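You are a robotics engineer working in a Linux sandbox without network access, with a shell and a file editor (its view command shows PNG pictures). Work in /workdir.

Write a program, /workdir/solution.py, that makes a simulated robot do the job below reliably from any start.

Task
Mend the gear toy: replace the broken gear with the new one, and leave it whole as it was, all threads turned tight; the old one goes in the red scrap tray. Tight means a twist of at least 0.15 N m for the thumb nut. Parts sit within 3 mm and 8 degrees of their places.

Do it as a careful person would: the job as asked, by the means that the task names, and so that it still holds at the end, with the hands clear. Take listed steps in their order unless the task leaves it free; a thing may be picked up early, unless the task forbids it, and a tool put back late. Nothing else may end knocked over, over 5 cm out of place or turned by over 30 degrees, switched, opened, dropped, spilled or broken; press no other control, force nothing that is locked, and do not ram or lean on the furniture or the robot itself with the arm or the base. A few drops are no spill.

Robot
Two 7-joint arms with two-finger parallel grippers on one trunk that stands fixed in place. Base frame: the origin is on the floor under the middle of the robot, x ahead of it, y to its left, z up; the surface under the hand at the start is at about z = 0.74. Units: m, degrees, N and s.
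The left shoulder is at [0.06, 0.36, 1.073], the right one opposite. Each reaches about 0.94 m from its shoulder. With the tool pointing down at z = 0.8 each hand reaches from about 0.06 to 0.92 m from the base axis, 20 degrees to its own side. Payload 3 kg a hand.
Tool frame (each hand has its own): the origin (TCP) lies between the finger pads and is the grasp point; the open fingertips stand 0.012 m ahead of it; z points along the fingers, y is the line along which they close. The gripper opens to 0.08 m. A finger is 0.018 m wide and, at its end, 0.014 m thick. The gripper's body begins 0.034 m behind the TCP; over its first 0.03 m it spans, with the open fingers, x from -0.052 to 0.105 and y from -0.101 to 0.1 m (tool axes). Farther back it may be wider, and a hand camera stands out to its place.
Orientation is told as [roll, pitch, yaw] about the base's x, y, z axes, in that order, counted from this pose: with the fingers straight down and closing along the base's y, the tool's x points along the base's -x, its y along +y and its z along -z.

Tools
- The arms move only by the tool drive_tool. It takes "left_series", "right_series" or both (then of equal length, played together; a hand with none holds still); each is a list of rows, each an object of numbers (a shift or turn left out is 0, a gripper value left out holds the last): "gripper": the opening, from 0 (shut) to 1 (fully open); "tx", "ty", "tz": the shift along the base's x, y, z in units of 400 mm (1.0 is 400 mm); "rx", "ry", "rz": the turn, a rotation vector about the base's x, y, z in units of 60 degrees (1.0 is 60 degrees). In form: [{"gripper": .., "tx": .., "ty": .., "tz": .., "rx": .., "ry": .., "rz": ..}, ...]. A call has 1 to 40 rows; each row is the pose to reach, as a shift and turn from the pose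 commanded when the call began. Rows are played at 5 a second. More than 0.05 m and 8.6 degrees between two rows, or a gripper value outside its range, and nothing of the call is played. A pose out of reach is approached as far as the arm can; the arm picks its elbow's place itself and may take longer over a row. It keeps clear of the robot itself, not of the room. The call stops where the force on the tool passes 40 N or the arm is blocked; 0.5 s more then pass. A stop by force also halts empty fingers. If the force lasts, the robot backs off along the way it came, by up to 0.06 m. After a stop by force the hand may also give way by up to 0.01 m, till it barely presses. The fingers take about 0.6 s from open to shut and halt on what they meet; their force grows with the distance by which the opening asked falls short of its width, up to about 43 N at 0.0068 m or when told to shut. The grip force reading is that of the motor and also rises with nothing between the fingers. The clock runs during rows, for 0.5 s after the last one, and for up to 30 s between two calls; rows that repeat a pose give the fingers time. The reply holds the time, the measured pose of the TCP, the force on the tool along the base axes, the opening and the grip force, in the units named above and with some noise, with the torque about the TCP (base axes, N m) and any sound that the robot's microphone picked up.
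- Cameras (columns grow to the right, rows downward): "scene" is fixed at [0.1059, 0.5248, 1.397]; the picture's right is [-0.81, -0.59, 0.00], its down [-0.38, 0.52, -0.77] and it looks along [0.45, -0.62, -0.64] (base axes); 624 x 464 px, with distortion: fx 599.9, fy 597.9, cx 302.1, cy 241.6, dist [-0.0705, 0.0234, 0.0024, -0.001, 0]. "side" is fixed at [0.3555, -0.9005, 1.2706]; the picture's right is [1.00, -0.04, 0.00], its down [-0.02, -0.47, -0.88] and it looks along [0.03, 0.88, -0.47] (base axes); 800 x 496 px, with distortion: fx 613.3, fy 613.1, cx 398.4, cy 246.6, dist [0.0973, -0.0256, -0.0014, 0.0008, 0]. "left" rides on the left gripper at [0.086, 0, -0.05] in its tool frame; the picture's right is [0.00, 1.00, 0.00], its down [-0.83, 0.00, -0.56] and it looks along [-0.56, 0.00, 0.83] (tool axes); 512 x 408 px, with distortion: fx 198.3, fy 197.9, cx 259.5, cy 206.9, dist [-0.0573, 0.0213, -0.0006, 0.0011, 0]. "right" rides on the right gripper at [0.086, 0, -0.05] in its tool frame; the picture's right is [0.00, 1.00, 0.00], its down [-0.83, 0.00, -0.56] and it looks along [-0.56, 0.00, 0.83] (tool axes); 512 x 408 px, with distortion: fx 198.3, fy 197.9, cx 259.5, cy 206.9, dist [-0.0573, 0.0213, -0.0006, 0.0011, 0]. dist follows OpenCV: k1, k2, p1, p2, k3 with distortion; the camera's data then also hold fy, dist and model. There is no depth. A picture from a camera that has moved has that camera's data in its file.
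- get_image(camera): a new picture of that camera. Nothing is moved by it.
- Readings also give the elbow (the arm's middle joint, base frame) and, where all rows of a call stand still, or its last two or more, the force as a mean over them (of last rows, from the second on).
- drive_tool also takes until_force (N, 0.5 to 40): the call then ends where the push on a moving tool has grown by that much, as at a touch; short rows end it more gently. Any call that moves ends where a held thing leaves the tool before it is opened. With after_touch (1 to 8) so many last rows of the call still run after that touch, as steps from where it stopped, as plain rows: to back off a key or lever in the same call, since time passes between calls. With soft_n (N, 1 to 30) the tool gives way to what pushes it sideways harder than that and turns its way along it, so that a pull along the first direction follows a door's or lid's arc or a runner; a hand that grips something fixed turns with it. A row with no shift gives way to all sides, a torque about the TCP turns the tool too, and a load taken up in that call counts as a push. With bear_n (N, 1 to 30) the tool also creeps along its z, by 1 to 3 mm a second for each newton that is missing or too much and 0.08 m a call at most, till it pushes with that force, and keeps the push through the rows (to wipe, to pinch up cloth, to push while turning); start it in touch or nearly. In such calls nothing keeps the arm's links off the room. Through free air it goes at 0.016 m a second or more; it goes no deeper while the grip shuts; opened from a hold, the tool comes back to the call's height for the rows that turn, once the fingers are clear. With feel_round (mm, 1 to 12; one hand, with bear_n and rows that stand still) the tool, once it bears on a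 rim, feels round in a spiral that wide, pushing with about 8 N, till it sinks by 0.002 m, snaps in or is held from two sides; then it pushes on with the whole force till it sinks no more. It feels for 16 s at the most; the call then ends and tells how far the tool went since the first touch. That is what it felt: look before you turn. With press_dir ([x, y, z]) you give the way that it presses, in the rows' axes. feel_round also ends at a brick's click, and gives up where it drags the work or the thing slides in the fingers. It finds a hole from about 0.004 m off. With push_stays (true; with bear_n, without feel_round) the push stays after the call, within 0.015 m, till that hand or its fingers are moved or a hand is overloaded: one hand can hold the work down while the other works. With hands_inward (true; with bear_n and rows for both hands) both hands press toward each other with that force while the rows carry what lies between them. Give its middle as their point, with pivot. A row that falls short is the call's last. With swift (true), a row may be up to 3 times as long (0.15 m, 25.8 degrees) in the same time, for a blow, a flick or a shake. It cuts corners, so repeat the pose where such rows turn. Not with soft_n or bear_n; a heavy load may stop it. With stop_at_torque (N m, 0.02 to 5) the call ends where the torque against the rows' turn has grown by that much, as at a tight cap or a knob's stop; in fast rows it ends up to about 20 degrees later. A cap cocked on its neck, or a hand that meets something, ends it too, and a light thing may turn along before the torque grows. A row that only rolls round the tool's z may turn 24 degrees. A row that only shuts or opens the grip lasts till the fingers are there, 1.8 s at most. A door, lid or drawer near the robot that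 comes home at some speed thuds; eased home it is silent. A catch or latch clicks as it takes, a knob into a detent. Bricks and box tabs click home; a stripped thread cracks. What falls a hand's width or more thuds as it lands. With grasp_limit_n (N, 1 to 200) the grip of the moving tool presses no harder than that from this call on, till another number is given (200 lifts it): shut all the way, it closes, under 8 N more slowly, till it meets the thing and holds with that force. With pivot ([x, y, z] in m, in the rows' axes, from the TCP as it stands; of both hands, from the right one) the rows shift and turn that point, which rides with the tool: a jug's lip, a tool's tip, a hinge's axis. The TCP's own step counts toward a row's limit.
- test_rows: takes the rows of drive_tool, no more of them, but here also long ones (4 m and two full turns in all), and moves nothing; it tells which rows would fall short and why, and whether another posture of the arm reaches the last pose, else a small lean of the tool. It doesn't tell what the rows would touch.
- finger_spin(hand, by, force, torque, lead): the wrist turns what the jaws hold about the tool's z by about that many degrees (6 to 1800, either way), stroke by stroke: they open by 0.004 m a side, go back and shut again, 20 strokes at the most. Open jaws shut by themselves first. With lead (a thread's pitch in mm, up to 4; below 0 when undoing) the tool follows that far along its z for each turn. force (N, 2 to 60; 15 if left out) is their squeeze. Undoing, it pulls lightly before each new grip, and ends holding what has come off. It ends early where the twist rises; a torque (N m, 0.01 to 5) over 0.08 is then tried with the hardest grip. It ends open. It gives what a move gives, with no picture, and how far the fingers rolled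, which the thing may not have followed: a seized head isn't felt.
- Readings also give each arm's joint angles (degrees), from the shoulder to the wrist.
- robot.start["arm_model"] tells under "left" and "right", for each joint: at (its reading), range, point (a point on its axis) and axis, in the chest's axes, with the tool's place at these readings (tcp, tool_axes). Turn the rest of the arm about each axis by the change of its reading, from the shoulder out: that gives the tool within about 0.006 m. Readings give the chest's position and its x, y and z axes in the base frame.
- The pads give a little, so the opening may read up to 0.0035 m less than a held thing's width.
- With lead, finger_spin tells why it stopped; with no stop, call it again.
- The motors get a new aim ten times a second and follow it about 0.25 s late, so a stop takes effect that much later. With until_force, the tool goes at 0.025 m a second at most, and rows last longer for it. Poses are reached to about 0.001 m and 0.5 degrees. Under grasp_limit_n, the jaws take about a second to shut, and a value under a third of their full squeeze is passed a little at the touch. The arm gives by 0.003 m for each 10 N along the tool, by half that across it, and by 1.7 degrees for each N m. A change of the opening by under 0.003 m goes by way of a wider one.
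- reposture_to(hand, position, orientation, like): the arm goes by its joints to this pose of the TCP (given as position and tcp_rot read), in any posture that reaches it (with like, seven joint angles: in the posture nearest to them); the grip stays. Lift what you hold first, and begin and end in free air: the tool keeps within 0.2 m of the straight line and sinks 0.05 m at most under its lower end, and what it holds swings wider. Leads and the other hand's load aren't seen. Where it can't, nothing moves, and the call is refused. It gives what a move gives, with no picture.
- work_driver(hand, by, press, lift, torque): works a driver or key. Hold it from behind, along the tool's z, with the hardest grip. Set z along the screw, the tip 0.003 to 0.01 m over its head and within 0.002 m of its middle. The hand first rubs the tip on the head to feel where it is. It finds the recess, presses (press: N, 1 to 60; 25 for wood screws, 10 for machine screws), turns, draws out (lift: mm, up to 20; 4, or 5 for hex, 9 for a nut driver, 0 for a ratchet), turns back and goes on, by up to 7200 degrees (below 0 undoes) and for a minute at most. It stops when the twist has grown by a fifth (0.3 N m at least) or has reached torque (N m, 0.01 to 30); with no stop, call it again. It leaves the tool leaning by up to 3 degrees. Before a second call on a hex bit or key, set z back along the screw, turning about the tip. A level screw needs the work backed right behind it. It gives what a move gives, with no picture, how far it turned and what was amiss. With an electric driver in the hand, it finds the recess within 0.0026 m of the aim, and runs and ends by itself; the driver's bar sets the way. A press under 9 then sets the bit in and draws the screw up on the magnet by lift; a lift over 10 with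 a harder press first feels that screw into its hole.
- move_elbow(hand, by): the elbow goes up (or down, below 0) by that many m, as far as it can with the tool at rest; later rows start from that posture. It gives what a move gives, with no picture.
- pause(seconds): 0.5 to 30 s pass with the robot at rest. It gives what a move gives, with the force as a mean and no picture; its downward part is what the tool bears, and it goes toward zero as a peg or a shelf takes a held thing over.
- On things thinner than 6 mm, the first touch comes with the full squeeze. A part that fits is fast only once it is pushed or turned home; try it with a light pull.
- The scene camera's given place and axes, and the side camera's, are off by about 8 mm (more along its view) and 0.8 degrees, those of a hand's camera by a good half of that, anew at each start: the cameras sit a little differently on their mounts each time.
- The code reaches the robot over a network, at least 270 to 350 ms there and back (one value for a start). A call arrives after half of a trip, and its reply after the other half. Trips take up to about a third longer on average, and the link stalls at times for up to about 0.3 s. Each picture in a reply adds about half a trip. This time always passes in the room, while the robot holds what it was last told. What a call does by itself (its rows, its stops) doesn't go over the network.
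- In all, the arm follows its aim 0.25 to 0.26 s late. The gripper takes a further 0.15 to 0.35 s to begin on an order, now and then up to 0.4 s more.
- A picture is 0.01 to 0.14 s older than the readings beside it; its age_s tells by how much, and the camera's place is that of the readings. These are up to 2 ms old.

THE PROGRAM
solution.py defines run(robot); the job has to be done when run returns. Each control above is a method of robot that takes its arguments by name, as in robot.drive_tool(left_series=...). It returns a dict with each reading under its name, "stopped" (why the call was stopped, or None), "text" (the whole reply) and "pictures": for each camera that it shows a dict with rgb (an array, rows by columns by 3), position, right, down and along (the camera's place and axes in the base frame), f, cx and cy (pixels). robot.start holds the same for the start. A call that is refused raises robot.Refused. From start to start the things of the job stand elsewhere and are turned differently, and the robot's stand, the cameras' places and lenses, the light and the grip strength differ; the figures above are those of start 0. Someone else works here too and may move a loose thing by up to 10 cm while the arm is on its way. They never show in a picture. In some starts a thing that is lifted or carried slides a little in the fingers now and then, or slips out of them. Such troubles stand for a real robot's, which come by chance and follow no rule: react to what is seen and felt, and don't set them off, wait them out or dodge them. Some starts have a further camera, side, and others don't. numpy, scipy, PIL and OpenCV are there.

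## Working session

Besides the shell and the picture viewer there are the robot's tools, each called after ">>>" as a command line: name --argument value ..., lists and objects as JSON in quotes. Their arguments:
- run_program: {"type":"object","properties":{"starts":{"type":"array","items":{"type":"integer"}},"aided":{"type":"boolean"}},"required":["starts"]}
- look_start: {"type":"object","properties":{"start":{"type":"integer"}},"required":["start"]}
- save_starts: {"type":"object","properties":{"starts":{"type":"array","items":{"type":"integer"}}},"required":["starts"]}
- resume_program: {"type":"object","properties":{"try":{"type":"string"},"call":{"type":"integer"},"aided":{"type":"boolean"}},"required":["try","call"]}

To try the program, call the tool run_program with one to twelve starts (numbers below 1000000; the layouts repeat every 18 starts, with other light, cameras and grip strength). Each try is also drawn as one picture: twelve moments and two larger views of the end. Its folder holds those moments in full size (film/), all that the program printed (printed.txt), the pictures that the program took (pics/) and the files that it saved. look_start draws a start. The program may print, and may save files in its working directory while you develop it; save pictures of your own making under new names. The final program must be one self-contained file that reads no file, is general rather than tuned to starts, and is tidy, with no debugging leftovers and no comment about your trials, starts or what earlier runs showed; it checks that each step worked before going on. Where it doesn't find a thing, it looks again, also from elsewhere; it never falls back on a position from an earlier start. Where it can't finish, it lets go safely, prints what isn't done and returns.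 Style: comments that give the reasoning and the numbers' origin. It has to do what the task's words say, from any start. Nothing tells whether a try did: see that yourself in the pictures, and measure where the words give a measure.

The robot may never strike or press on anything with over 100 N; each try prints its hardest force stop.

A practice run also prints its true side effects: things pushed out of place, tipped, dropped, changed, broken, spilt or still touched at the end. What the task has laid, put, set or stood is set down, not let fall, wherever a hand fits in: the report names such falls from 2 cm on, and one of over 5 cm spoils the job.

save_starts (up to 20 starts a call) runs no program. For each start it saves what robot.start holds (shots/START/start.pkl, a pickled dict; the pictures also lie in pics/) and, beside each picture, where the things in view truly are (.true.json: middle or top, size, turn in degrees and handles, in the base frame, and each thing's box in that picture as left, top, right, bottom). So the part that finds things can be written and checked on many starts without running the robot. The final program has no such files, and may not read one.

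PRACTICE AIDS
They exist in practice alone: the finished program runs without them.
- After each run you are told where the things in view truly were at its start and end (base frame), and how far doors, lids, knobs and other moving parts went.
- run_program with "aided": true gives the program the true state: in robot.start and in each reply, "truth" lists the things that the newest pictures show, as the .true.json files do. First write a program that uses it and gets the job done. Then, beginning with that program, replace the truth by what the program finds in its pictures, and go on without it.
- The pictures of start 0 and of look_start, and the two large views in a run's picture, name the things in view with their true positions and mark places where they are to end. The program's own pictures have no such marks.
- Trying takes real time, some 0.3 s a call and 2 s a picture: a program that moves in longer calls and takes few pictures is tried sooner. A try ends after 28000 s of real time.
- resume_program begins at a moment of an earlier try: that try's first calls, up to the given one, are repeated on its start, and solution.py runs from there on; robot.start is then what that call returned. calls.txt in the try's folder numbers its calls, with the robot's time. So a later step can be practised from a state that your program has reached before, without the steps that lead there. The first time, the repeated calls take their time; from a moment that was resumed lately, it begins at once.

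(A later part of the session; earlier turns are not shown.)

```bash
cd /workdir; cat dev/src/p3_vision.py; cat dev/x_drop.py; cat dev/harness.py
```

```text
# ---------------------------------------------------------------------------
# Seeing: a thing is found by its colour, and its outline is then fitted to
# the edges in the picture.
# ---------------------------------------------------------------------------

# The hand camera in the tool frame, as the task gives it; its columns are right, down, along.
NOMINAL_MOUNT = shift(0.086, 0, -0.05) @ np.array(
    [[0, -0.8268, -0.5625, 0], [1, 0, 0, 0], [0, -0.5625, 0.8268, 0], [0, 0, 0, 1]])

# Hues as (log red/green, log blue/green), which shadows hardly change, and their spread.
# Each picture's colour cast is first taken out by giving the mat its usual hue.
MAT_HUE = np.array([-0.19, 0.01])
HUES = {"green": (-0.70, -0.55, 0.28), "red": (1.05, -0.05, 0.40), "orange": (0.65, -1.15, 0.36),
        "pink": (0.45, 0.27, 0.24), "yellow": (0.25, -1.25, 0.30), "blue": (-0.70, 0.80, 0.45),
        "cream": (0.0, -0.13, 0.12), "wood": (0.17, -0.50, 0.17), "mat": (*MAT_HUE, 0.075),
        "clear": (-0.17, 0.11, 0.065), "black": (-0.10, 0.12, 0.095)}

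# Maps of the table from above cover all that the hands can reach on it.
CELL = 2.5 * MM
CELLS = np.dstack(np.meshgrid(np.arange(0.15, 0.95, CELL), np.arange(-0.8, 0.65, CELL),
                              indexing="ij"))


def cells_near(pose, radius):
    return np.linalg.norm(CELLS - place(pose)[:2], axis=2) < radius


def cells_of(points):
    """The indices of the cells under these points."""
    indices = np.round((points[..., :2] - CELLS[0, 0]) / CELL).astype(int)
    return tuple(np.moveaxis(np.clip(indices, 0, np.array(CELLS.shape[:2]) - 1), -1, 0))


def distances_to(mask):
    return cv2.distanceTransform(np.uint8(mask == 0), cv2.DIST_L2, 5) * CELL


def hues(rgb, blur):
    logs = np.log(cv2.GaussianBlur(rgb, (0, 0), blur) + 4)
    return logs[..., ::2] - logs[..., 1:2]


class View:
    """One picture of a hand camera, with the tool's pose when it was taken."""

    HAND_ROW = 352  # the gripper's body fills the rows from here on

    def __init__(self, picture, offset, mount, opening, cast):
        camera = np.eye(4)
        camera[:3, :3] = np.transpose([picture["right"], picture["down"], picture["along"]])
        camera[:3, :3] = Rotation.from_matrix(camera[:3, :3]).as_matrix()
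        camera[:3, 3] = np.asarray(picture["position"]) - offset
        self.tool = camera @ inverse(NOMINAL_MOUNT)
        self.mount = mount
        self.opening = opening
        self.focal = np.array([picture["f"], picture.get("fy", picture["f"])])
        self.centre = np.array([picture["cx"], picture["cy"]])
        self.dist = np.array(picture.get("dist", np.zeros(5)), float)
        self.raw = np.asarray(picture["rgb"], np.float32)
        self.balance(cast)

    def balance(self, usual):
        """Take out the colour cast: the commonest hue near the mat's is made equal to it.

        Once the camera's usual cast is known, the search keeps near it, as the floor's hue
        is only 0.1 off the mat's.
        """
        centre, width = (np.zeros(2), 0.15) if usual is None else (usual, 0.06)
        near = hues(self.raw, 1.5)[:self.HAND_ROW:3, ::3].reshape(-1, 2) - MAT_HUE - centre
        counts, edges, _ = np.histogram2d(*near.T, bins=40, range=[[-width, width]] * 2)
        counts = cv2.GaussianBlur(counts, (0, 0), 0.25 / width)
        peak = np.array(np.unravel_index(counts.argmax(), counts.shape))
        self.cast = centre + (edges[peak] + width / 40) * (0 < peak.min() and peak.max() < 39)
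        self.rgb = self.raw * np.exp(-np.float32([self.cast[0], 0, self.cast[1]]))
        self.maps = {}

    @property
    def camera(self):
        return self.tool @ self.mount

    def pixels(self, points):
        """Where points that are given in the camera's frame show."""
        x, y = (points[:, :2] / np.maximum(points[:, 2:], 0.005)).T
        k1, k2, p1, p2, k3 = self.dist
        r2 = np.minimum(x * x + y * y, 4)  # the lens formula only holds within the picture
        radial = 1 + r2 * (k1 + r2 * (k2 + r2 * k3))
        bent = np.c_[x * radial + 2 * p1 * x * y + p2 * (r2 + 2 * x * x),
                     y * radial + 2 * p2 * x * y + p1 * (r2 + 2 * y * y)]
        return bent * self.focal + self.centre

    def project(self, points):
        return self.pixels(carried(inverse(self.camera), np.atleast_2d(points)))

    def inside(self, pixels, margin=4):
        return ((pixels >= margin).all(1) & (pixels[:, 0] < self.rgb.shape[1] - margin)
                & (pixels[:, 1] < self.HAND_ROW - margin))

    def likeness(self, colour):
        """For each pixel, from 0 to 1, how much it looks like this colour."""
        if colour not in self.maps:
            red, blue, spread = HUES[colour]
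            # A hue that differs only faintly from its neighbours needs more smoothing.
            away = ((hues(self.rgb, 0.6 if spread > 0.1 else 1.2) - [red, blue]) ** 2).sum(2)
            self.maps[colour] = np.float32(1 / (1 + (away / spread ** 2) ** 2))
        return self.maps[colour]

    def covered(self, solids):
        """The pixels that these solids, given in the base frame, and the hand itself cover."""
        mask = np.zeros(self.rgb.shape[:2], np.uint8)
        mask[self.HAND_ROW:] = 1
        fingers = [carried(self.tool, solid) for solid in finger_solids(self.opening)]
        for solid in list(solids) + fingers:
            points = carried(inverse(self.camera), solid)
            if points[:, 2].max() > 0.02:
                corners = np.clip(self.pixels(self.rim(points, 4)), -2000, 2000)
                cv2.fillPoly(mask, [np.round(corners).astype(np.int32)], 1)
        return cv2.dilate(mask, np.ones((5, 5), np.uint8)) > 0

    def from_above(self, colour, height, hidden, cells):
        """The likeness to a colour for each cell at this height; nan where it isn't seen."""
        points = np.dstack([cells, np.full(cells.shape[:2], height)]).reshape(-1, 3)
        pixels = np.float32(self.project(points).reshape(cells.shape))
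        like = np.where(self.covered(hidden), np.float32("nan"), self.likeness(colour))
        return cv2.remap(like, np.clip(pixels, -9, 999), None, cv2.INTER_LINEAR,
                         borderValue=float("nan"))

    def overlap(self, shape, pose):
        """How many more of the pixels that a shape would cover have its colours than haven't."""
        to_camera = inverse(self.camera) @ pose
        solids = [(rank, carried(to_camera, solid))
                  for rank, (_, solids) in enumerate(shape, 1) for solid in solids]
        ranks = np.zeros(self.rgb.shape[:2], np.uint8)
        for rank, points in sorted(solids, key=lambda entry: -entry[1][:, 2].mean()):
            corners = np.round(np.clip(self.pixels(points), -2000, 2000) * 16).astype(np.int32)
            cv2.fillConvexPoly(ranks, cv2.convexHull(corners), rank, shift=4)
        return sum(float((self.likeness(colour)[ranks == rank] - 0.35).sum())
                   for rank, (colour, _) in enumerate(shape, 1))

    def rim(self, points, spacing):
        """Points along the outline of one convex solid; all in the camera's frame."""
        if points[:, 2].min() < 0.005:
            points = np.c_[points[:, :2], np.maximum(points[:, 2], 0.005)]
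        flat = (points[:, :2] / points[:, 2:] * self.focal).astype(np.float32)
        order = cv2.convexHull(flat, returnPoints=False)[:, 0]
        order = np.append(order, order[0])
        way = np.r_[0, np.cumsum(np.linalg.norm(np.diff(flat[order], axis=0), axis=1))]
        at = np.linspace(0, way[-1], int(np.clip(way[-1] / spacing, 8, 1500)), endpoint=False)
        # Equal steps in the picture are equal steps of point / depth and of 1 / depth.
        ends = np.c_[points[order, :2], np.ones(len(order))] / points[order, 2:]
        steps = np.transpose([np.interp(at, way, column) for column in ends.T])
        return np.c_[steps[:, :2], np.ones(len(at))] / steps[:, 2:]

    def outline(self, shape, pose, spacing=2.0, behind_fingers=True):
        """Per colour, the shape's visible edge: points in its frame, pixels, outward normals."""
        to_camera = inverse(self.camera) @ pose
        layers = [(colour, [carried(to_camera, solid) for solid in solids])
                  for colour, solids in shape]
        if behind_fingers:
            layers.append((None, [carried(inverse(self.mount), solid)
                                  for solid in finger_solids(self.opening)]))
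        height, width = self.rgb.shape[:2]
        ranks = np.zeros((2 * height, 2 * width), np.uint8)
        rims = []
        for rank, (colour, solids) in enumerate(layers, 1):
            for solid in solids:
                if solid[:, 2].max() < 0.02:
                    continue
                points = self.rim(solid, spacing)
                pixels = self.pixels(points)
                corners = np.round(np.clip(pixels, -2000, 2000) * 32).astype(np.int32)
                cv2.fillPoly(ranks, [corners], rank, shift=4)
                if colour:
                    along = np.roll(pixels, -1, 0) - np.roll(pixels, 1, 0)
                    normals = along[:, ::-1] * [1, -1]
                    normals /= np.linalg.norm(normals, axis=1, keepdims=True) + 1e-9
                    rims.append((rank, np.c_[points, pixels, normals][self.inside(pixels)]))
        edges = []
        for rank, (colour, _) in enumerate(layers, 1):
            rows = [part for owner, part in rims if owner == rank and len(part)]
            if not rows:
                continue
            rows = np.vstack(rows)
            at = [ranks[tuple(np.round(2 * (rows[:, 3:5] + step * rows[:, 5:])).astype(int).T[::-1])]
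                  for step in (-1.0, 1.0, 2.5)]
            rows = rows[(at[0] == rank) & (at[1] < rank) & (at[2] < rank)]
            points = carried(inverse(to_camera), rows[:, :3])
            if colour == "green":
                # Seen at a grazing angle the base's sides look grey, so their feet are left out.
                brows = self.pixels(carried(to_camera, np.maximum(points, [-1, -1, 14 * MM])))
                side = ((rows[:, 3:5] - brows) * rows[:, 5:]).sum(1)
                plain = (side < 0.3) | (side > 5)
                rows, points = rows[plain], points[plain]
            if len(rows):
                edges.append((colour, points, rows[:, 3:5], rows[:, 5:]))
        return edges

    def edge_offsets(self, colour, pixels, normals, reach):
        """How far along each normal the colour really ends, and how clearly (0 to 1)."""
        steps = np.arange(-reach - 4, reach + 4.1, 0.5)
        grid = (pixels[:, None] + steps[:, None] * normals[:, None]).astype(np.float32)
        like, rgb = (cv2.remap(image, grid[..., 0], grid[..., 1], cv2.INTER_LINEAR,
                               borderMode=cv2.BORDER_REPLICATE)
                     for image in (self.likeness(colour), self.rgb))
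        if colour == "black":
            # Its unlit sides have no hue to speak of, so each halving of the light counts too.
            like = 0.4 * like - 0.7 * np.log2(rgb.mean(2) + 4)
        middle = np.arange(8, len(steps) - 8)
        drop = sum(like[:, middle - k] - like[:, middle + k] for k in (2, 3, 4)) / 3
        best = np.argmax(drop * (1 - 0.3 * (steps[middle] / reach) ** 2), axis=1)
        each = np.arange(len(pixels))
        near = rgb[each[:, None], middle[best][:, None] + np.arange(-8, 9)]
        if colour == "black":
            amount = -near.sum(2)
        else:
            # Blur mixes colours linearly. The part of the inner colour that the outer one
            # lacks therefore falls fastest at the true edge, whatever the shadows there.
            inner, outer = near[:, 3:6].mean(1), near[:, 12:15].mean(1) + 1
            outer /= np.linalg.norm(outer, axis=1, keepdims=True)
            own = inner - outer * (inner * outer).sum(1, keepdims=True)
            amount = np.einsum("ijk,ik->ij", near, own)
        slope = amount[:, :-2] - amount[:, 2:]
        slope = slope[:, :-2] + 2 * slope[:, 1:-1] + slope[:, 2:]
        peak = 3 + np.argmax(slope[:, 3:10], axis=1)
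        before, top, after = (slope[each, peak + k] for k in (-1, 0, 1))
        fine = np.clip((after - before) / np.maximum(4 * top - 2 * before - 2 * after, 1e-6), -1, 1)
        return steps[middle[best]] + 0.5 * (peak - 6 + fine), np.clip(drop[each, best], 0, 1)


def nudged(pose, change):
    """The pose moved in its own frame by a shift in mm and a turn in degrees."""
    return pose @ shift(*change[:3] * MM) @ turn(*change[3:6])


ON_SURFACE = (30, 30, 0, 0, 0, 30)  # spread in mm and degrees of a thing that can only slide
MOUNT_SPREAD = (4, 4, 4, 0.5, 0.5, 0.5)  # the task's figures for a hand camera


def fit(views, shape, pose, spread=ON_SURFACE, reaches=(8, 5, 3, 2), calibrate=False):
    """Fit a shape's pose to the edges in the views, looking for them within ever fewer pixels.

    With calibrate, the camera's mount is fitted too, and the finger pads then count as well.
    Gives the pose and the share of the outline that lies on a clear edge.
    """
    spread = np.array(tuple(spread) + (MOUNT_SPREAD if calibrate else (0,) * 6), float)
    free = np.flatnonzero(spread)
    change = np.zeros(12)
    if calibrate:
        known = inverse(NOMINAL_MOUNT) @ views[0].mount
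        change[6:] = np.r_[place(known) / MM, turn_between(np.eye(4), known)]
    for reach in reaches:
        found = []
        for view in views:
            edges = [(False, *edge) for edge in view.outline(shape, nudged(pose, change))]
            if calibrate and reach <= 5:
                edges += [(True, *edge) for edge in
                          view.outline(pads(view.opening), view.tool, behind_fingers=False)]
            for own, colour, points, pixels, normals in edges:
                offsets, clearness = view.edge_offsets(colour, pixels, normals, reach)
                found.append((view, own, points, pixels + offsets[:, None] * normals, normals,
                              clearness))
        if sum(len(edge[2]) for edge in found) < 12:
            return pose, 0.0
        clear = np.clip((np.concatenate([edge[-1] for edge in found]) - 0.1) / 0.25, 0, 1)

        def misses(trial):
            lengths = []
            for view, own, points, seen, normals, _ in found:
                mount = nudged(NOMINAL_MOUNT, trial[6:]) if calibrate else view.mount
                frame = inverse(view.tool @ mount) @ (view.tool if own else nudged(pose, trial))
                lengths.append(((view.pixels(carried(frame, points)) - seen) * normals).sum(1))
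            return np.concatenate(lengths)

        miss = misses(change)
        slopes = np.transpose([(misses(change + 0.01 * np.eye(12)[k]) - miss) / 0.01 for k in free])
        step = np.zeros(len(free))
        for width in (0.6, 0.4, 0.3, 0.25, 0.25):
            left = miss + slopes @ step
            weights = clear / (1 + (left / (width * reach)) ** 2) ** 2
            weighted = slopes.T * weights
            step = -np.linalg.solve(weighted @ slopes + np.diag(spread[free] ** -2.0),
                                    weighted @ miss + change[free] / spread[free] ** 2)
        change[free] += step
        if calibrate:
            for view in views:
                view.mount = nudged(NOMINAL_MOUNT, change[6:])
    # Each of the first two freedoms is judged by the edges that face its way: the long sides
    # of a thing still fit when it has been pushed along them.
    facing = slopes[:, :2] ** 2 / (np.sum(slopes[:, :2] ** 2, axis=1, keepdims=True) + 1e-9)
    good = clear * (np.abs(miss + slopes @ step) < 1.0)
    return nudged(pose, change), float(np.min(good @ facing / (facing.sum(0) + 2)))


def settle(views, shape, pose, spread):
    """Fit until the pose stays, and give (share, pose); a fit that wanders on has found nothing."""
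    for _ in range(4):
        last = pose
        pose, share = fit(views, shape, last, spread)
        if alike(last, pose, 2.5 * MM, 4):
            return share, pose
    return 0.0, pose


def from_above(views, colour, height, hidden, cells=CELLS):
    """The mean likeness over the views that see each cell; nan where none does."""
    maps = np.array([view.from_above(colour, height, hidden, cells) for view in views])
    count = np.isfinite(maps).sum(0)
    return np.where(count > 0, np.nansum(maps, 0) / np.maximum(count, 1), np.nan)


def footprint(solids, size):
    """The cells that the solids cover from above, in a square round the origin."""
    mask = np.zeros((size, size), np.uint8)
    for solid in solids:
        corners = np.round((solid[:, 1::-1] / CELL + size // 2) * 16).astype(np.int32)
        cv2.fillConvexPoly(mask, cv2.convexHull(corners), 1, shift=4)
    return mask


def likely_poses(views, shape, height, period, area, hidden, count=3):
    """Where in an area the colours of a shape that stands level match best, as (match, pose)."""
    posed = moved(shape, shift(z=height))
    size = 2 * int(max(np.hypot(*solid[:, :2].T).max()
                       for _, solids in posed for solid in solids) / CELL) + 11
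    window = tuple(slice(max(at.min() - size // 2, 0), at.max() + size // 2)
                   for at in np.nonzero(area))
    cells, area = CELLS[window], area[window]
    maps = [colour and np.float32(np.nan_to_num(
        from_above(views, colour, np.vstack(solids)[:, 2].mean(), hidden, cells), nan=0.1))
        for colour, solids in posed]
    yaws = np.linspace(0, period, int(np.ceil(period / 10)), endpoint=False)
    scores = np.zeros((len(yaws), *area.shape), np.float32)
    for score, yaw in zip(scores, yaws):
        masks = [footprint(solids, size) for _, solids in moved(posed, turn(z=yaw))]
        total = 0
        for k, like in enumerate(maps):
            inner = masks[k] > sum(masks[k + 1:])
            if like is None or not inner.any():
                continue
            # A colour has to be there within its outline and missing in a band round it.
            band = cv2.dilate(masks[k], np.ones((9, 9), np.uint8)) > masks[k]
            weight = np.sqrt(inner.sum())
            score += weight * cv2.filter2D(like, -1, inner / inner.sum() - band / band.sum())
            total += weight
        score *= area / total
    found = []
    for _ in range(count):
        k, i, j = np.unravel_index(scores.argmax(), scores.shape)
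        found.append((float(scores[k, i, j]), level((*cells[i, j], height), yaws[k])))
        similar = np.abs(wrap(yaws - yaws[k], period)) < 25
        scores[similar, max(i - 8, 0):i + 9, max(j - 8, 0):j + 9] = 0
    return found


def tumbled_poses(views, shape, period, near, hidden, count=6):
    """Poses near a point, any way up, where a shape's colours match best in several views."""
    # Its middle is where the lines of sight to the middles of its colour patches meet.
    points = near + np.mgrid[-60:61:3, -60:61:3, -6:80:3].reshape(3, -1).T * MM
    agreement = np.ones(len(points))
    for view in views:
        like = np.max([view.likeness(colour) for colour, _ in shape], axis=0)
        like = cv2.GaussianBlur(like * ~view.covered(hidden), (0, 0), 12)
        pixels = np.clip(view.project(points)[:, ::-1], 0, np.array(like.shape) - 1)
        agreement *= like[tuple(np.round(pixels).astype(int).T)] + 0.02
    hulls = [ConvexHull(solid) for solid in solids_of(shape)]
    middle = np.average([hull.points.mean(0) for hull in hulls], 0, [hull.area for hull in hulls])
    poses = [level(points[agreement.argmax()], towards) @ turn(y=angle) @ turn(z=spin)
             @ shift(*-middle)
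             for angle in np.arange(0, 181, 22.5)
             for towards in np.linspace(0, 360, int(14 * np.sin(np.radians(angle))) + 1, False)
             for spin in np.arange(0, period or 1, 24)]
    return sorted(poses, key=lambda pose: -sum(view.overlap(shape, pose) for view in views))[:count]


LAY = [(394,-68,-114),(578,-124,-123),(404,-146,-88),(437,-175,-100),(454,-54,-65),(467,-50,-99),(380,-2,-85),(394,-71,-74),(439,-78,-93),(475,-226,-71),(428,-65,-142),(369,-260,-83),(496,-85,-102),(436,-205,-81),(387,-182,-81),(380,-89,-90),(478,22,-77),(434,-109,-47)]
_L = [None]
PLAN = {3: (3, 'crank flower gear'), 4: (3, 'crank flower gear'), 12: (3, 'flower crank gear'), 13: (3, 'flower crank gear'), 8: (4, 'nut gear crank')}
def HOOK(job, index):
    if index == 1:
        _L[0] = int(np.argmin([np.linalg.norm(np.array(l) - [*place(job.toy.pose)[:2] * 1000, heading(job.toy.pose)]) for l in LAY])); log('layout', _L[0])
    if _L[0] not in PLAN or index != PLAN[_L[0]][0]: return False
    rng = np.random.default_rng(_L[0] + SEED); t0 = job.hands[0].readings['clock']
    parts = [dict(crank=job.crank, flower=job.flower, gear=job.new_gear, nut=job.nuts[1], cover=job.cover)[n] for n in PLAN[_L[0]][1].split()]
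    dead = []; k = 0
    while job.hands[0].readings['clock'] < 800 and len(dead) < len(parts):
        part = parts[(0, 1, 0, 2)[k % 4]]; k += 1
        if part in dead: continue
        def drop():
            hand = job.pick_up(part)
            over = rng.random() < 0.35
            at = carried(job.toy.pose, (rng.uniform(-0.1, 0.1), rng.uniform(-0.04, 0.04), 0)) if over else place(part.pose) + np.r_[rng.uniform(-0.02, 0.02, 2), 0]
            at[2] = MAT + (rng.uniform(0.075, 0.085) if over else rng.uniform(0.03, 0.08))
            a = rng.uniform(0, 6.3); d = np.array([np.cos(a), np.sin(a), 0])
            if not over: d = (carried(job.toy.pose, (0, 0, 0)) - at) * [1, 1, 0] * rng.choice([1, -1]) ; d = carried(turn(z=90), d / np.linalg.norm(d))
            goal = shift(*(at - place(part.pose) - d * 0.03)) @ hand.pose
            job.travel(hand, goal)
            hand.drive([row(d * 0.025, opening=part.opening), row(d * 0.05 + [0, 0, 0.0]), row(d * 0.06 + [0, 0, 0.02])])
            log('DROP', part.name, 'over' if over else 'mat', np.round(at * 1000))
            part.put(level((*at[:2], MAT), heading(part.pose))); job.lost.append(part); job.clear_hands()
        try:
            job.attempt(drop); job.attempt(job.park, part)
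            print('OK', part.name, _p(part.pose), _truth(part.name, place(part.pose)))
        except Trouble as e:
            print('FAILED', part.name, e, _truth(part.name, place(part.pose))); dead.append(part); job.lost.clear(); job.clear_hands()
            if isinstance(part.carrier, Hand): return True
    return True
SEED = 0


# ======================= development harness (not in the final file) =======================
import resource, pickle, time, os, traceback
_LOG = open('log.txt', 'w'); _REC = []; _N = [0]; _TR = [None]; _JOB = [None]
def log(*a): _LOG.write(' '.join(str(x) for x in a) + '\n'); _LOG.flush()
def _p(T): return '(%.1f %.1f %.1f y%.1f t%.1f)' % (*(place(T) * 1000), heading(T), tilt(T))
_NAMES = {'toy': 'gear toy base', 'scrap tray': 'red scrap tray', 'cover': 'gear cover'}
def _truth(name, near):
    c = [t for t in (_TR[0] or []) if t['name'] == _NAMES.get(name, name) and 'centre' in t]
    if not c: return ''
    t = min(c, key=lambda t: np.linalg.norm(np.array(t['centre'][:2]) - near[:2]))
    return 'TRUE %s y%s t%s z%s' % (t['centre'][:2], t['yaw'], t['tilt'], t['foot_top_z'])
class _Robot:
    def __init__(s, r): s.r = r; s.start = r.start; s.Refused = r.Refused
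    def __getattr__(s, name):
        def call(**kw):
            rep = getattr(s.r, name)(**kw); _N[0] += 1
            if name == 'get_image':
                _TR[0] = rep.get('truth'); log('#%d pic%d %s' % (_N[0], len(_REC), kw['camera']))
            elif name == 'drive_tool':
                n = 'left' if 'left_series' in kw else 'right'; rows = kw[n + '_series']
                o = {k: v for k, v in kw.items() if 'series' not in k and k != 'press_dir'}
                extra = [l[:150] for l in rep['text'].split('\n') if l and not l.startswith(('left_', 'right_', 'chest', 'clock', 'left joints', 'right joints'))]
                log('#%d %.0fs %s x%d' % (_N[0], rep['clock'], n[0], len(rows)), rep[n + '_position'], rep[n + '_tcp_rot'], 'w', rep[n + '_grip_width'], 'F', rep.get(n + '_mean force', rep[n + '_force']), 'Tz', rep[n + '_ft_torque'][2],
                    'j', [round(rep[n + '_joint angles'][k]) for k in (2, 3, 6)], o or '', extra or '')
            return rep
        return call
_look = Hand.look
def _look2(s):
    pic = s.robot.get_image(camera=s.side)['pictures'][s.side]; v = View(pic, s.offset, s.mount, s.width, s.cast); v.index = len(_REC)
    rec = dict(pic={k: x for k, x in pic.items() if k != 'rgb'}, jpg=cv2.imencode('.png', np.asarray(pic['rgb']))[1], offset=s.offset, mount=s.mount, opening=s.width, cast=s.cast, side=s.side, truth=_TR[0], call=_N[0],
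               belief={(t.name, i): (t.pose, getattr(t.carrier, 'name', getattr(t.carrier, 'side', None))) for i, t in enumerate(_JOB[0].things())})
    _REC.append(1)
    with open('views.pkl', 'ab') as f: pickle.dump(rec, f)
    return v
Hand.look = _look2
_fit = fit; _LAST = [None]
def fit(*a, **k):
    r = _fit(*a, **k); _LAST[0] = r; return r
def _wrap(cls, name, after):
    f = getattr(cls, name)
    def g(s, *a, **k):
        pre = after(s, a, None, None); r = f(s, *a, **k); after(s, a, r, pre if pre is not None else 0); return r
    setattr(cls, name, g)
def _m(s, a, r, pre):
    t = a[1]
    if pre is None: _SH.clear(); return t.pose
    d = inverse(pre) @ t.pose
    log('   measure', t.name, r, ' '.join('%.2f' % x for x in _SH), _p(t.pose), 'change', _p(d), _truth(t.name, place(t.pose)))
_SH = []; _settle = settle
def settle(*a):
    r = _settle(*a); _SH.append(r[0]); return r
_wrap(Bench, 'measure', _m); _wrap(Bench, 'refine', _m)
def _h(s, a, r, pre):
    t = s.held_by(a[0])
    if pre is None: _SH.clear(); return t.local
    log('   hold', t.name, 'share %.2f' % max(_SH), 'in tool', np.round(place(t.local) * 1000, 1), 'was', np.round(place(pre) * 1000, 1), 'turned', np.round(turn_between(pre, t.local), 1), _p(t.pose), _truth(t.name, place(t.pose)))
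_wrap(Bench, 'check_hold', _h)
def _r(s, a, r, pre):
    if pre is not None: log('   recognise', a[1].name, r, _p(a[1].pose) + _truth(a[1].name, place(a[1].pose)) if r else '')
_wrap(Bench, 'recognise', _r)
def _c(s, a, r, pre):
    if pre is not None:
        k = inverse(NOMINAL_MOUNT) @ a[0].mount
        log('   mount', np.round(np.r_[place(k) / MM, turn_between(np.eye(4), k)], 2), _p(s.toy.pose), _truth('toy', place(s.toy.pose)))
_wrap(Bench, 'calibrate', _c)
def _l(s, a, r, pre):
    if pre is None: _SH.clear(); return 1
    log('   lie', a[1].name, ' '.join('%.2f' % x for x in _SH[-7:]), '-> %.2f' % r[0], _p(r[1]), 'near', _p(a[2]), _truth(a[1].name, place(a[2])))
_wrap(Bench, 'lie_of', _l)
def _g(s, a, r, pre):
    if pre is not None: log('   grip', a[0].name, r[0].side, 'lean part %.0f world %.0f h %.0f w %.0f resid %.0f' % (tool_lean(r[1]), tool_lean(a[0].pose @ r[1]), 1000 * carried(r[1], (0, 0, PAD))[2], a[0].width * 1000, tilt(a[0].stance(r[1]))), 'awk %.1f' % s.awkwardness(r[0], a[0].pose @ r[1], a[0].opening, s.obstacles(but=a[0])))
_wrap(Bench, 'best_grip', _g)
_print = print
def print(*a): log('!!', *a); _print(*a)
def run(robot):
    R = _Robot(robot); first = 0
    global RESUME
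    if 'arm_model' in robot.start and robot.start['clock'] < 0.1: RESUME = None
    if RESUME:
        RESUME = min(RESUME.split(','), key=lambda f: abs(pickle.load(open(f, 'rb'))[1]['readings']['clock'] - robot.start.get('clock', 0)))
        log('resume', RESUME, robot.start.get('clock'), list(robot.start))
        first, job, N = pickle.load(open(RESUME, 'rb')); _N[0] = N
        pickle.dump(pickle.load(open(os.path.join(os.path.dirname(RESUME), 'start.pkl'), 'rb')), open('start.pkl', 'wb'))
        R.start = pickle.load(open(os.path.join(os.path.dirname(RESUME), 'start.pkl'), 'rb'))
    else:
        pickle.dump({k: v for k, v in robot.start.items()}, open('start.pkl', 'wb'))
    fresh = Job(R); _JOB[0] = fresh
    if RESUME: _restore(fresh, job)
    job = fresh; steps = job.steps(); t0 = time.time()
    try:
        for index, (name, *step) in enumerate(steps):
            if index < first: continue
            if index >= STOP: break
            if 'HOOK' in globals() and HOOK(job, index): break
            log('==', index, name, 'call', _N[0], 'real %.0f cpu %.0f' % (time.time() - t0, time.process_time()))
            pickle.dump((index, _state(job), _N[0]), open('state%02d.pkl' % index, 'wb'))
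            try: job.attempt(*step)
            except Trouble as e:
                print('GAVE UP at', index, name, e); return
        print('DONE', job.hands[0].readings['clock'], 'real %.0f cpu %.0f mem %d' % (time.time() - t0, time.process_time(), resource.getrusage(0).ru_maxrss / 1000))
    except Exception:
        print(traceback.format_exc()[-900:])
def _all(j): return [j.toy, j.tray] + j.parts
def _state(j):
    every = _all(j) + j.hands
    return dict(things=[({k: v for k, v in vars(t).items() if k not in ('carrier', 'shape', 'skin')}, every.index(t.carrier) if t.carrier else None) for t in _all(j)],
                mounts=[h.mount for h in j.hands], casts=[h.cast for h in j.hands], readings={k: v for k, v in j.hands[0].readings.items() if k not in ('pictures', 'arm_model')}, table=j.table and vars(j.table))
def _restore(j, st):
    every = _all(j) + j.hands
    for t, (d, c) in zip(_all(j), st['things']):
        t.local = d['local']; t.carrier = None if c is None else every[c]
        if 'seat' in d: t.seat = d['seat']
    for h, m in zip(j.hands, st['mounts']): h.mount = m
    for h, c in zip(j.hands, st.get('casts', [None, None])): h.cast = c
    j.hands[0].readings.update(st['readings'])
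    if st['table']:
        j.table = Table.__new__(Table); vars(j.table).update(st['table']); j.table.heights = np.where(distances_to(j.table.mat) < 0.004, MAT, TABLE)
        if 'inner' in st['table']: j.table.free = st['table']['inner']; j.table.area = j.table.area > 0
```

```bash
cd /workdir; grep -n "def stroke" -A32 dev/src_039/p7_job.py | head -70; cat dev/ed.py; cat dev/build.py; ls -d *0[34][0-9]* tries/* 2>/dev/null | tail -5; grep -h "refused" -m2 -r --include=log.txt . | sort | uniq -c | sort -rn | head -5 | cut -c1-330
```

```text
145:    def stroke(self, hand, nut, way, climb, **options):
146-        """Turn a nut as far as the wrist goes, with a light grip that can't drag the toy."""
147-        shares = [k / 12 for k in range(1, 13)] + [1]
148-        stopped = hand.drive([row(opening=0)] + [row((0, 0, climb * share),
149-                                                     (0, 0, way * STROKE * share))
150-                                                 for share in shares], grasp_limit_n=12, **options)
151-        if abs(hand.width - nut.width) > 0.003:
152-            raise Trouble("the thumb nut isn't between the fingers")
153-        return stopped
154-
155-    def unscrew(self, nut):
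156-        if nut.carrier is self.toy:
157-            hand = self.hand_at(nut)
158-            hover = raised(self.across(hand, nut, -25), HOVER)
159-            self.come_to(hand, self.toy, inverse(self.toy.pose) @ hover, NUT_OPENING)
160-            hand.approach(self.across(hand, nut, -25))
161-            self.wrench(hand, nut, 54)
162-            height, strokes = 0, 0
163-            while nut.carrier is self.toy:
164-                start = self.wind_back(hand, nut, 1, height)
165-                if strokes == 0 or apart(hand.pose, start) > 1.2 * MM:
166-                    hand.approach(start)
167-                climb = min(PITCH * STROKE / 360, THREAD - height)
168-                self.stroke(hand, nut, 1, climb)
169-                height, strokes = height + climb, strokes + 1
170-                if strokes * STROKE / 360 * PITCH > THREAD + 0.2 * MM:
171-                    # A light pull tells whether it is off the thread.
172-                    rest = hand.pose
173-                    local = inverse(rest) @ raised(self.toy.pose @ nut.seat, THREAD)
174-                    if not hand.rise(0.012, 0.002, until_force=2):
175-                        nut.carrier, nut.local = hand, shift(y=-local[1, 3]) @ local
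176-                    elif strokes < 11:
177-                        hand.glide(rest)

def sub(p,old,new,n=1):
    p='/workdir/dev/src/'+p if '/' not in p else p
    s=open(p).read(); assert s.count(old)>=1,(p,old); open(p,'w').write(s.replace(old,new) if n==0 else s.replace(old,new,n))
def between(p,a,b,new):
    p='/workdir/dev/src/'+p if '/' not in p else p
    s=open(p).read(); i=s.index(a); k=s.index(b,i) if b else len(s); open(p,'w').write(s[:i]+new+s[k:])
G,S,V,H,R,B,J='p1_geometry.py','p2_shapes.py','p3_vision.py','p4_hand.py','p5_room.py','p6_bench.py','p7_job.py'
"""build.py final | build.py dev [STOP] [RESUME state file]"""
import glob,sys
src=''.join(open(f).read() for f in sorted(glob.glob('/workdir/dev/src/p*.py')))
if sys.argv[1]=='dev':
    src+=open('/workdir/dev/harness.py').read()
    src+='STOP = %d\nRESUME = %r\n'%(int(sys.argv[2]) if len(sys.argv)>2 else 99, sys.argv[3] if len(sys.argv)>3 else None)
    if len(sys.argv)>4: src+=open(sys.argv[4]).read()
open('/workdir/solution.py','w').write(src); compile(src,'s','exec'); print(src.count('\n'),'lines')
     10 !! Trying again: the left arm refused a move: row 2 steps farther than a row can; nothing moved.
      2 !! Trying again: the right arm refused a move: row 2 steps farther than a row can; nothing moved.
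```

```bash
cd /workdir; cat dev/vv.py; cat dev/s.sh; cat dev/show.py | head -30
```

```text
# load all sources and the views of a run
import glob,pickle,json,os,time
for _f in sorted(glob.glob('/workdir/dev/src/p*.py')): exec(open(_f).read())
_vt=open('/workdir/dev/vt.py').read()
exec(_vt[_vt.index('def overlay'):])
def recs(run,start):
    out=[]
    with open(f'/workdir/runs/{run:03d}_start{start}/views.pkl','rb') as f:
        while True:
            try: out.append(pickle.load(f))
            except EOFError: return out
def views(run,start,which=None):
    out=[]
    for i,r in enumerate(recs(run,start)):
        if which is not None and i not in which: out.append(None); continue
        v=View(dict(r['pic'],rgb=cv2.imdecode(r['jpg'],1)),r['offset'],r['mount'],r['opening'],r.get('cast'))
        v.truth=r['truth']; v.belief=r['belief']; v.side=r['side']; v.name=f"{run}/{start}/{i}{r['side'][0]}"; out.append(v)
    return out
def bgr(v,gain=1): 
    im=np.clip(v.rgb[...,::-1]*gain,0,255).astype(np.uint8).copy(); cv2.putText(im,v.name,(4,14),0,0.5,(0,255,255),1); return im
class Dummy:
    def __init__(s,run,start): s.start=pickle.load(open(f'/workdir/runs/{run:03d}_start{start}/start.pkl','rb'))
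def job_at(run,start,step=None):
    j=Job(Dummy(run,start))
    if step is not None:
        h=open('/workdir/dev/harness.py').read(); exec(h[h.index('def _all(j)'):],globals())
        _restore(j,pickle.load(open(f'/workdir/runs/{run:03d}_start{start}/state{step:02d}.pkl','rb'))[1])
    return j
def believe(j,v):
    """set the job's things as they were believed when the view was taken"""
    pool=[j.toy,j.tray]+j.parts; used=[]
    for h in j.hands:
        if h.side==v.side:
            j.hands[0].readings[h.side+'_position']=place(v.tool); j.hands[0].readings[h.side+'_tcp_rot']=Rotation.from_matrix((v.tool@FINGERS_DOWN)[:3,:3]).as_euler('xyz',degrees=True)
    for (n,i),(T,c) in v.belief.items():
        t=next(t for t in pool if t.name==n and t not in used); used.append(t)
        t.put(T,{'toy':j.toy,'scrap tray':j.tray,'left':j.hands[0],'right':j.hands[1],None:None}[c])
    return j
def true(v,name): return [t for t in v.truth if t['name']==name]
def true_toy(v):
    a,b=[np.array(t['centre']) for t in true(v,'thumb nut')]; t=true(v,'gear toy base')[0]
    y=np.degrees(np.arctan2(*(b-a)[1::-1])); y=t['yaw']+wrap(y-t['yaw'],180)
    c=(a+b+np.array(t['centre']))/3
    return level((c[0],c[1],MAT),(y+t['yaw'])/2)
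exec(_vt[_vt.index('def offset_of'):_vt.index('ST15=')])
def true_toy(v):
    """least squares over all parts that sit in the toy"""
    t=true(v,'gear toy base')
    if not t or t[0]['tilt']>0: return None
    t=t[0]; c=np.array(t['centre'][:2]); d=np.array([np.cos(np.radians(t['yaw'])),np.sin(np.radians(t['yaw']))]); U=[0];P=[c]
    for n,us in (('crank gear',[-.042]),('flower gear',[.042]),('thumb nut',[-.084,.084]),('new gear',[0]),('gear cover',[0])):
        for x in true(v,n):
            for u in us:
                if np.linalg.norm(np.array(x['centre'][:2])-c-u*d)<0.0015 and x['centre'][2]<0.803 and (n!='gear cover'): U.append(u);P.append(x['centre'][:2])
    U=np.array(U);P=np.array(P); y=t['yaw']
    if np.ptp(U)>0.1:
        k=np.polyfit(U,P,1)[0]; y=(y+y+wrap(np.degrees(np.arctan2(k[1],k[0]))-y))/2
    d=np.array([np.cos(np.radians(y)),np.sin(np.radians(y))])
    return level((*(P-np.outer(U,d)).mean(0),MAT),y)
RUNS=[(37,15),(37,11),(38,15)]+[(39,s) for s in (0,1,2,3,5,6,9,10)]
def stepviews(run,s):
    """pic index -> (step, text lines after it)"""
    import re
    out={};step=None;i=None
    for l in open(f'/workdir/runs/{run:03d}_start{s}/log.txt'):
        if l.startswith('=='): step=int(l.split()[1])
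        m=re.match(r'#\d+ pic(\d+)',l)
        if m: i=int(m[1]); out[i]=[step,'']
        elif l.startswith('   ') and i is not None: out[i][1]+=l
    return out
#!/bin/bash
# s.sh RUN START FROM TO
python3 /workdir/dev/show.py $1 $2 $3 $4 ${5:-200} | sed 's/ j \[[^]]*\]//; s/ *$//; s/the right hand was stopped in //; s/the left hand was stopped in //; s/; the commanded pose.*//'
"""show.py RUN START [from [to]] : short log; steps only when no range is given"""
import sys,re
run,s=int(sys.argv[1]),sys.argv[2]
L=open(f'/workdir/runs/{run:03d}_start{s}/log.txt').read().split('\n')
def short(l):
    l=re.sub(r'''\[["']stopped in row (\d+) \(\w+ hand\): (the force on the tool changed|the torque grew)[^\]]*\]?''',lambda m:'STOP%s:%s'%(m[1],'F' if 'force' in m[2] else 'T'),l)
    l=re.sub(r'\[(-?\d\.\d+), (-?\d\.\d+), (\d\.\d+)\] \[',lambda m:'[%.1f %.1f %.1f] ['%tuple(1000*float(x) for x in m.groups()),l,count=1)
    for a,b in (("'until_force'","uf"),("'grasp_limit_n'","gl"),("'stop_at_torque'","tq"),(', ',' '),(' t0.0',''),('share ','')): l=l.replace(a,b)
    return l[:int(sys.argv[5]) if len(sys.argv)>5 else 190]
if len(sys.argv)==3:
    for l in L:
        if l and not l.startswith('#'): print(short(l))
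else:
    a=int(sys.argv[3]); b=int(sys.argv[4]) if len(sys.argv)>4 else 9999; n=0
    for l in L:
        m=re.match(r'#(\d+)',l)
        if m: n=int(m[1])
        if a<=n<=b and l: print(short(l))
```

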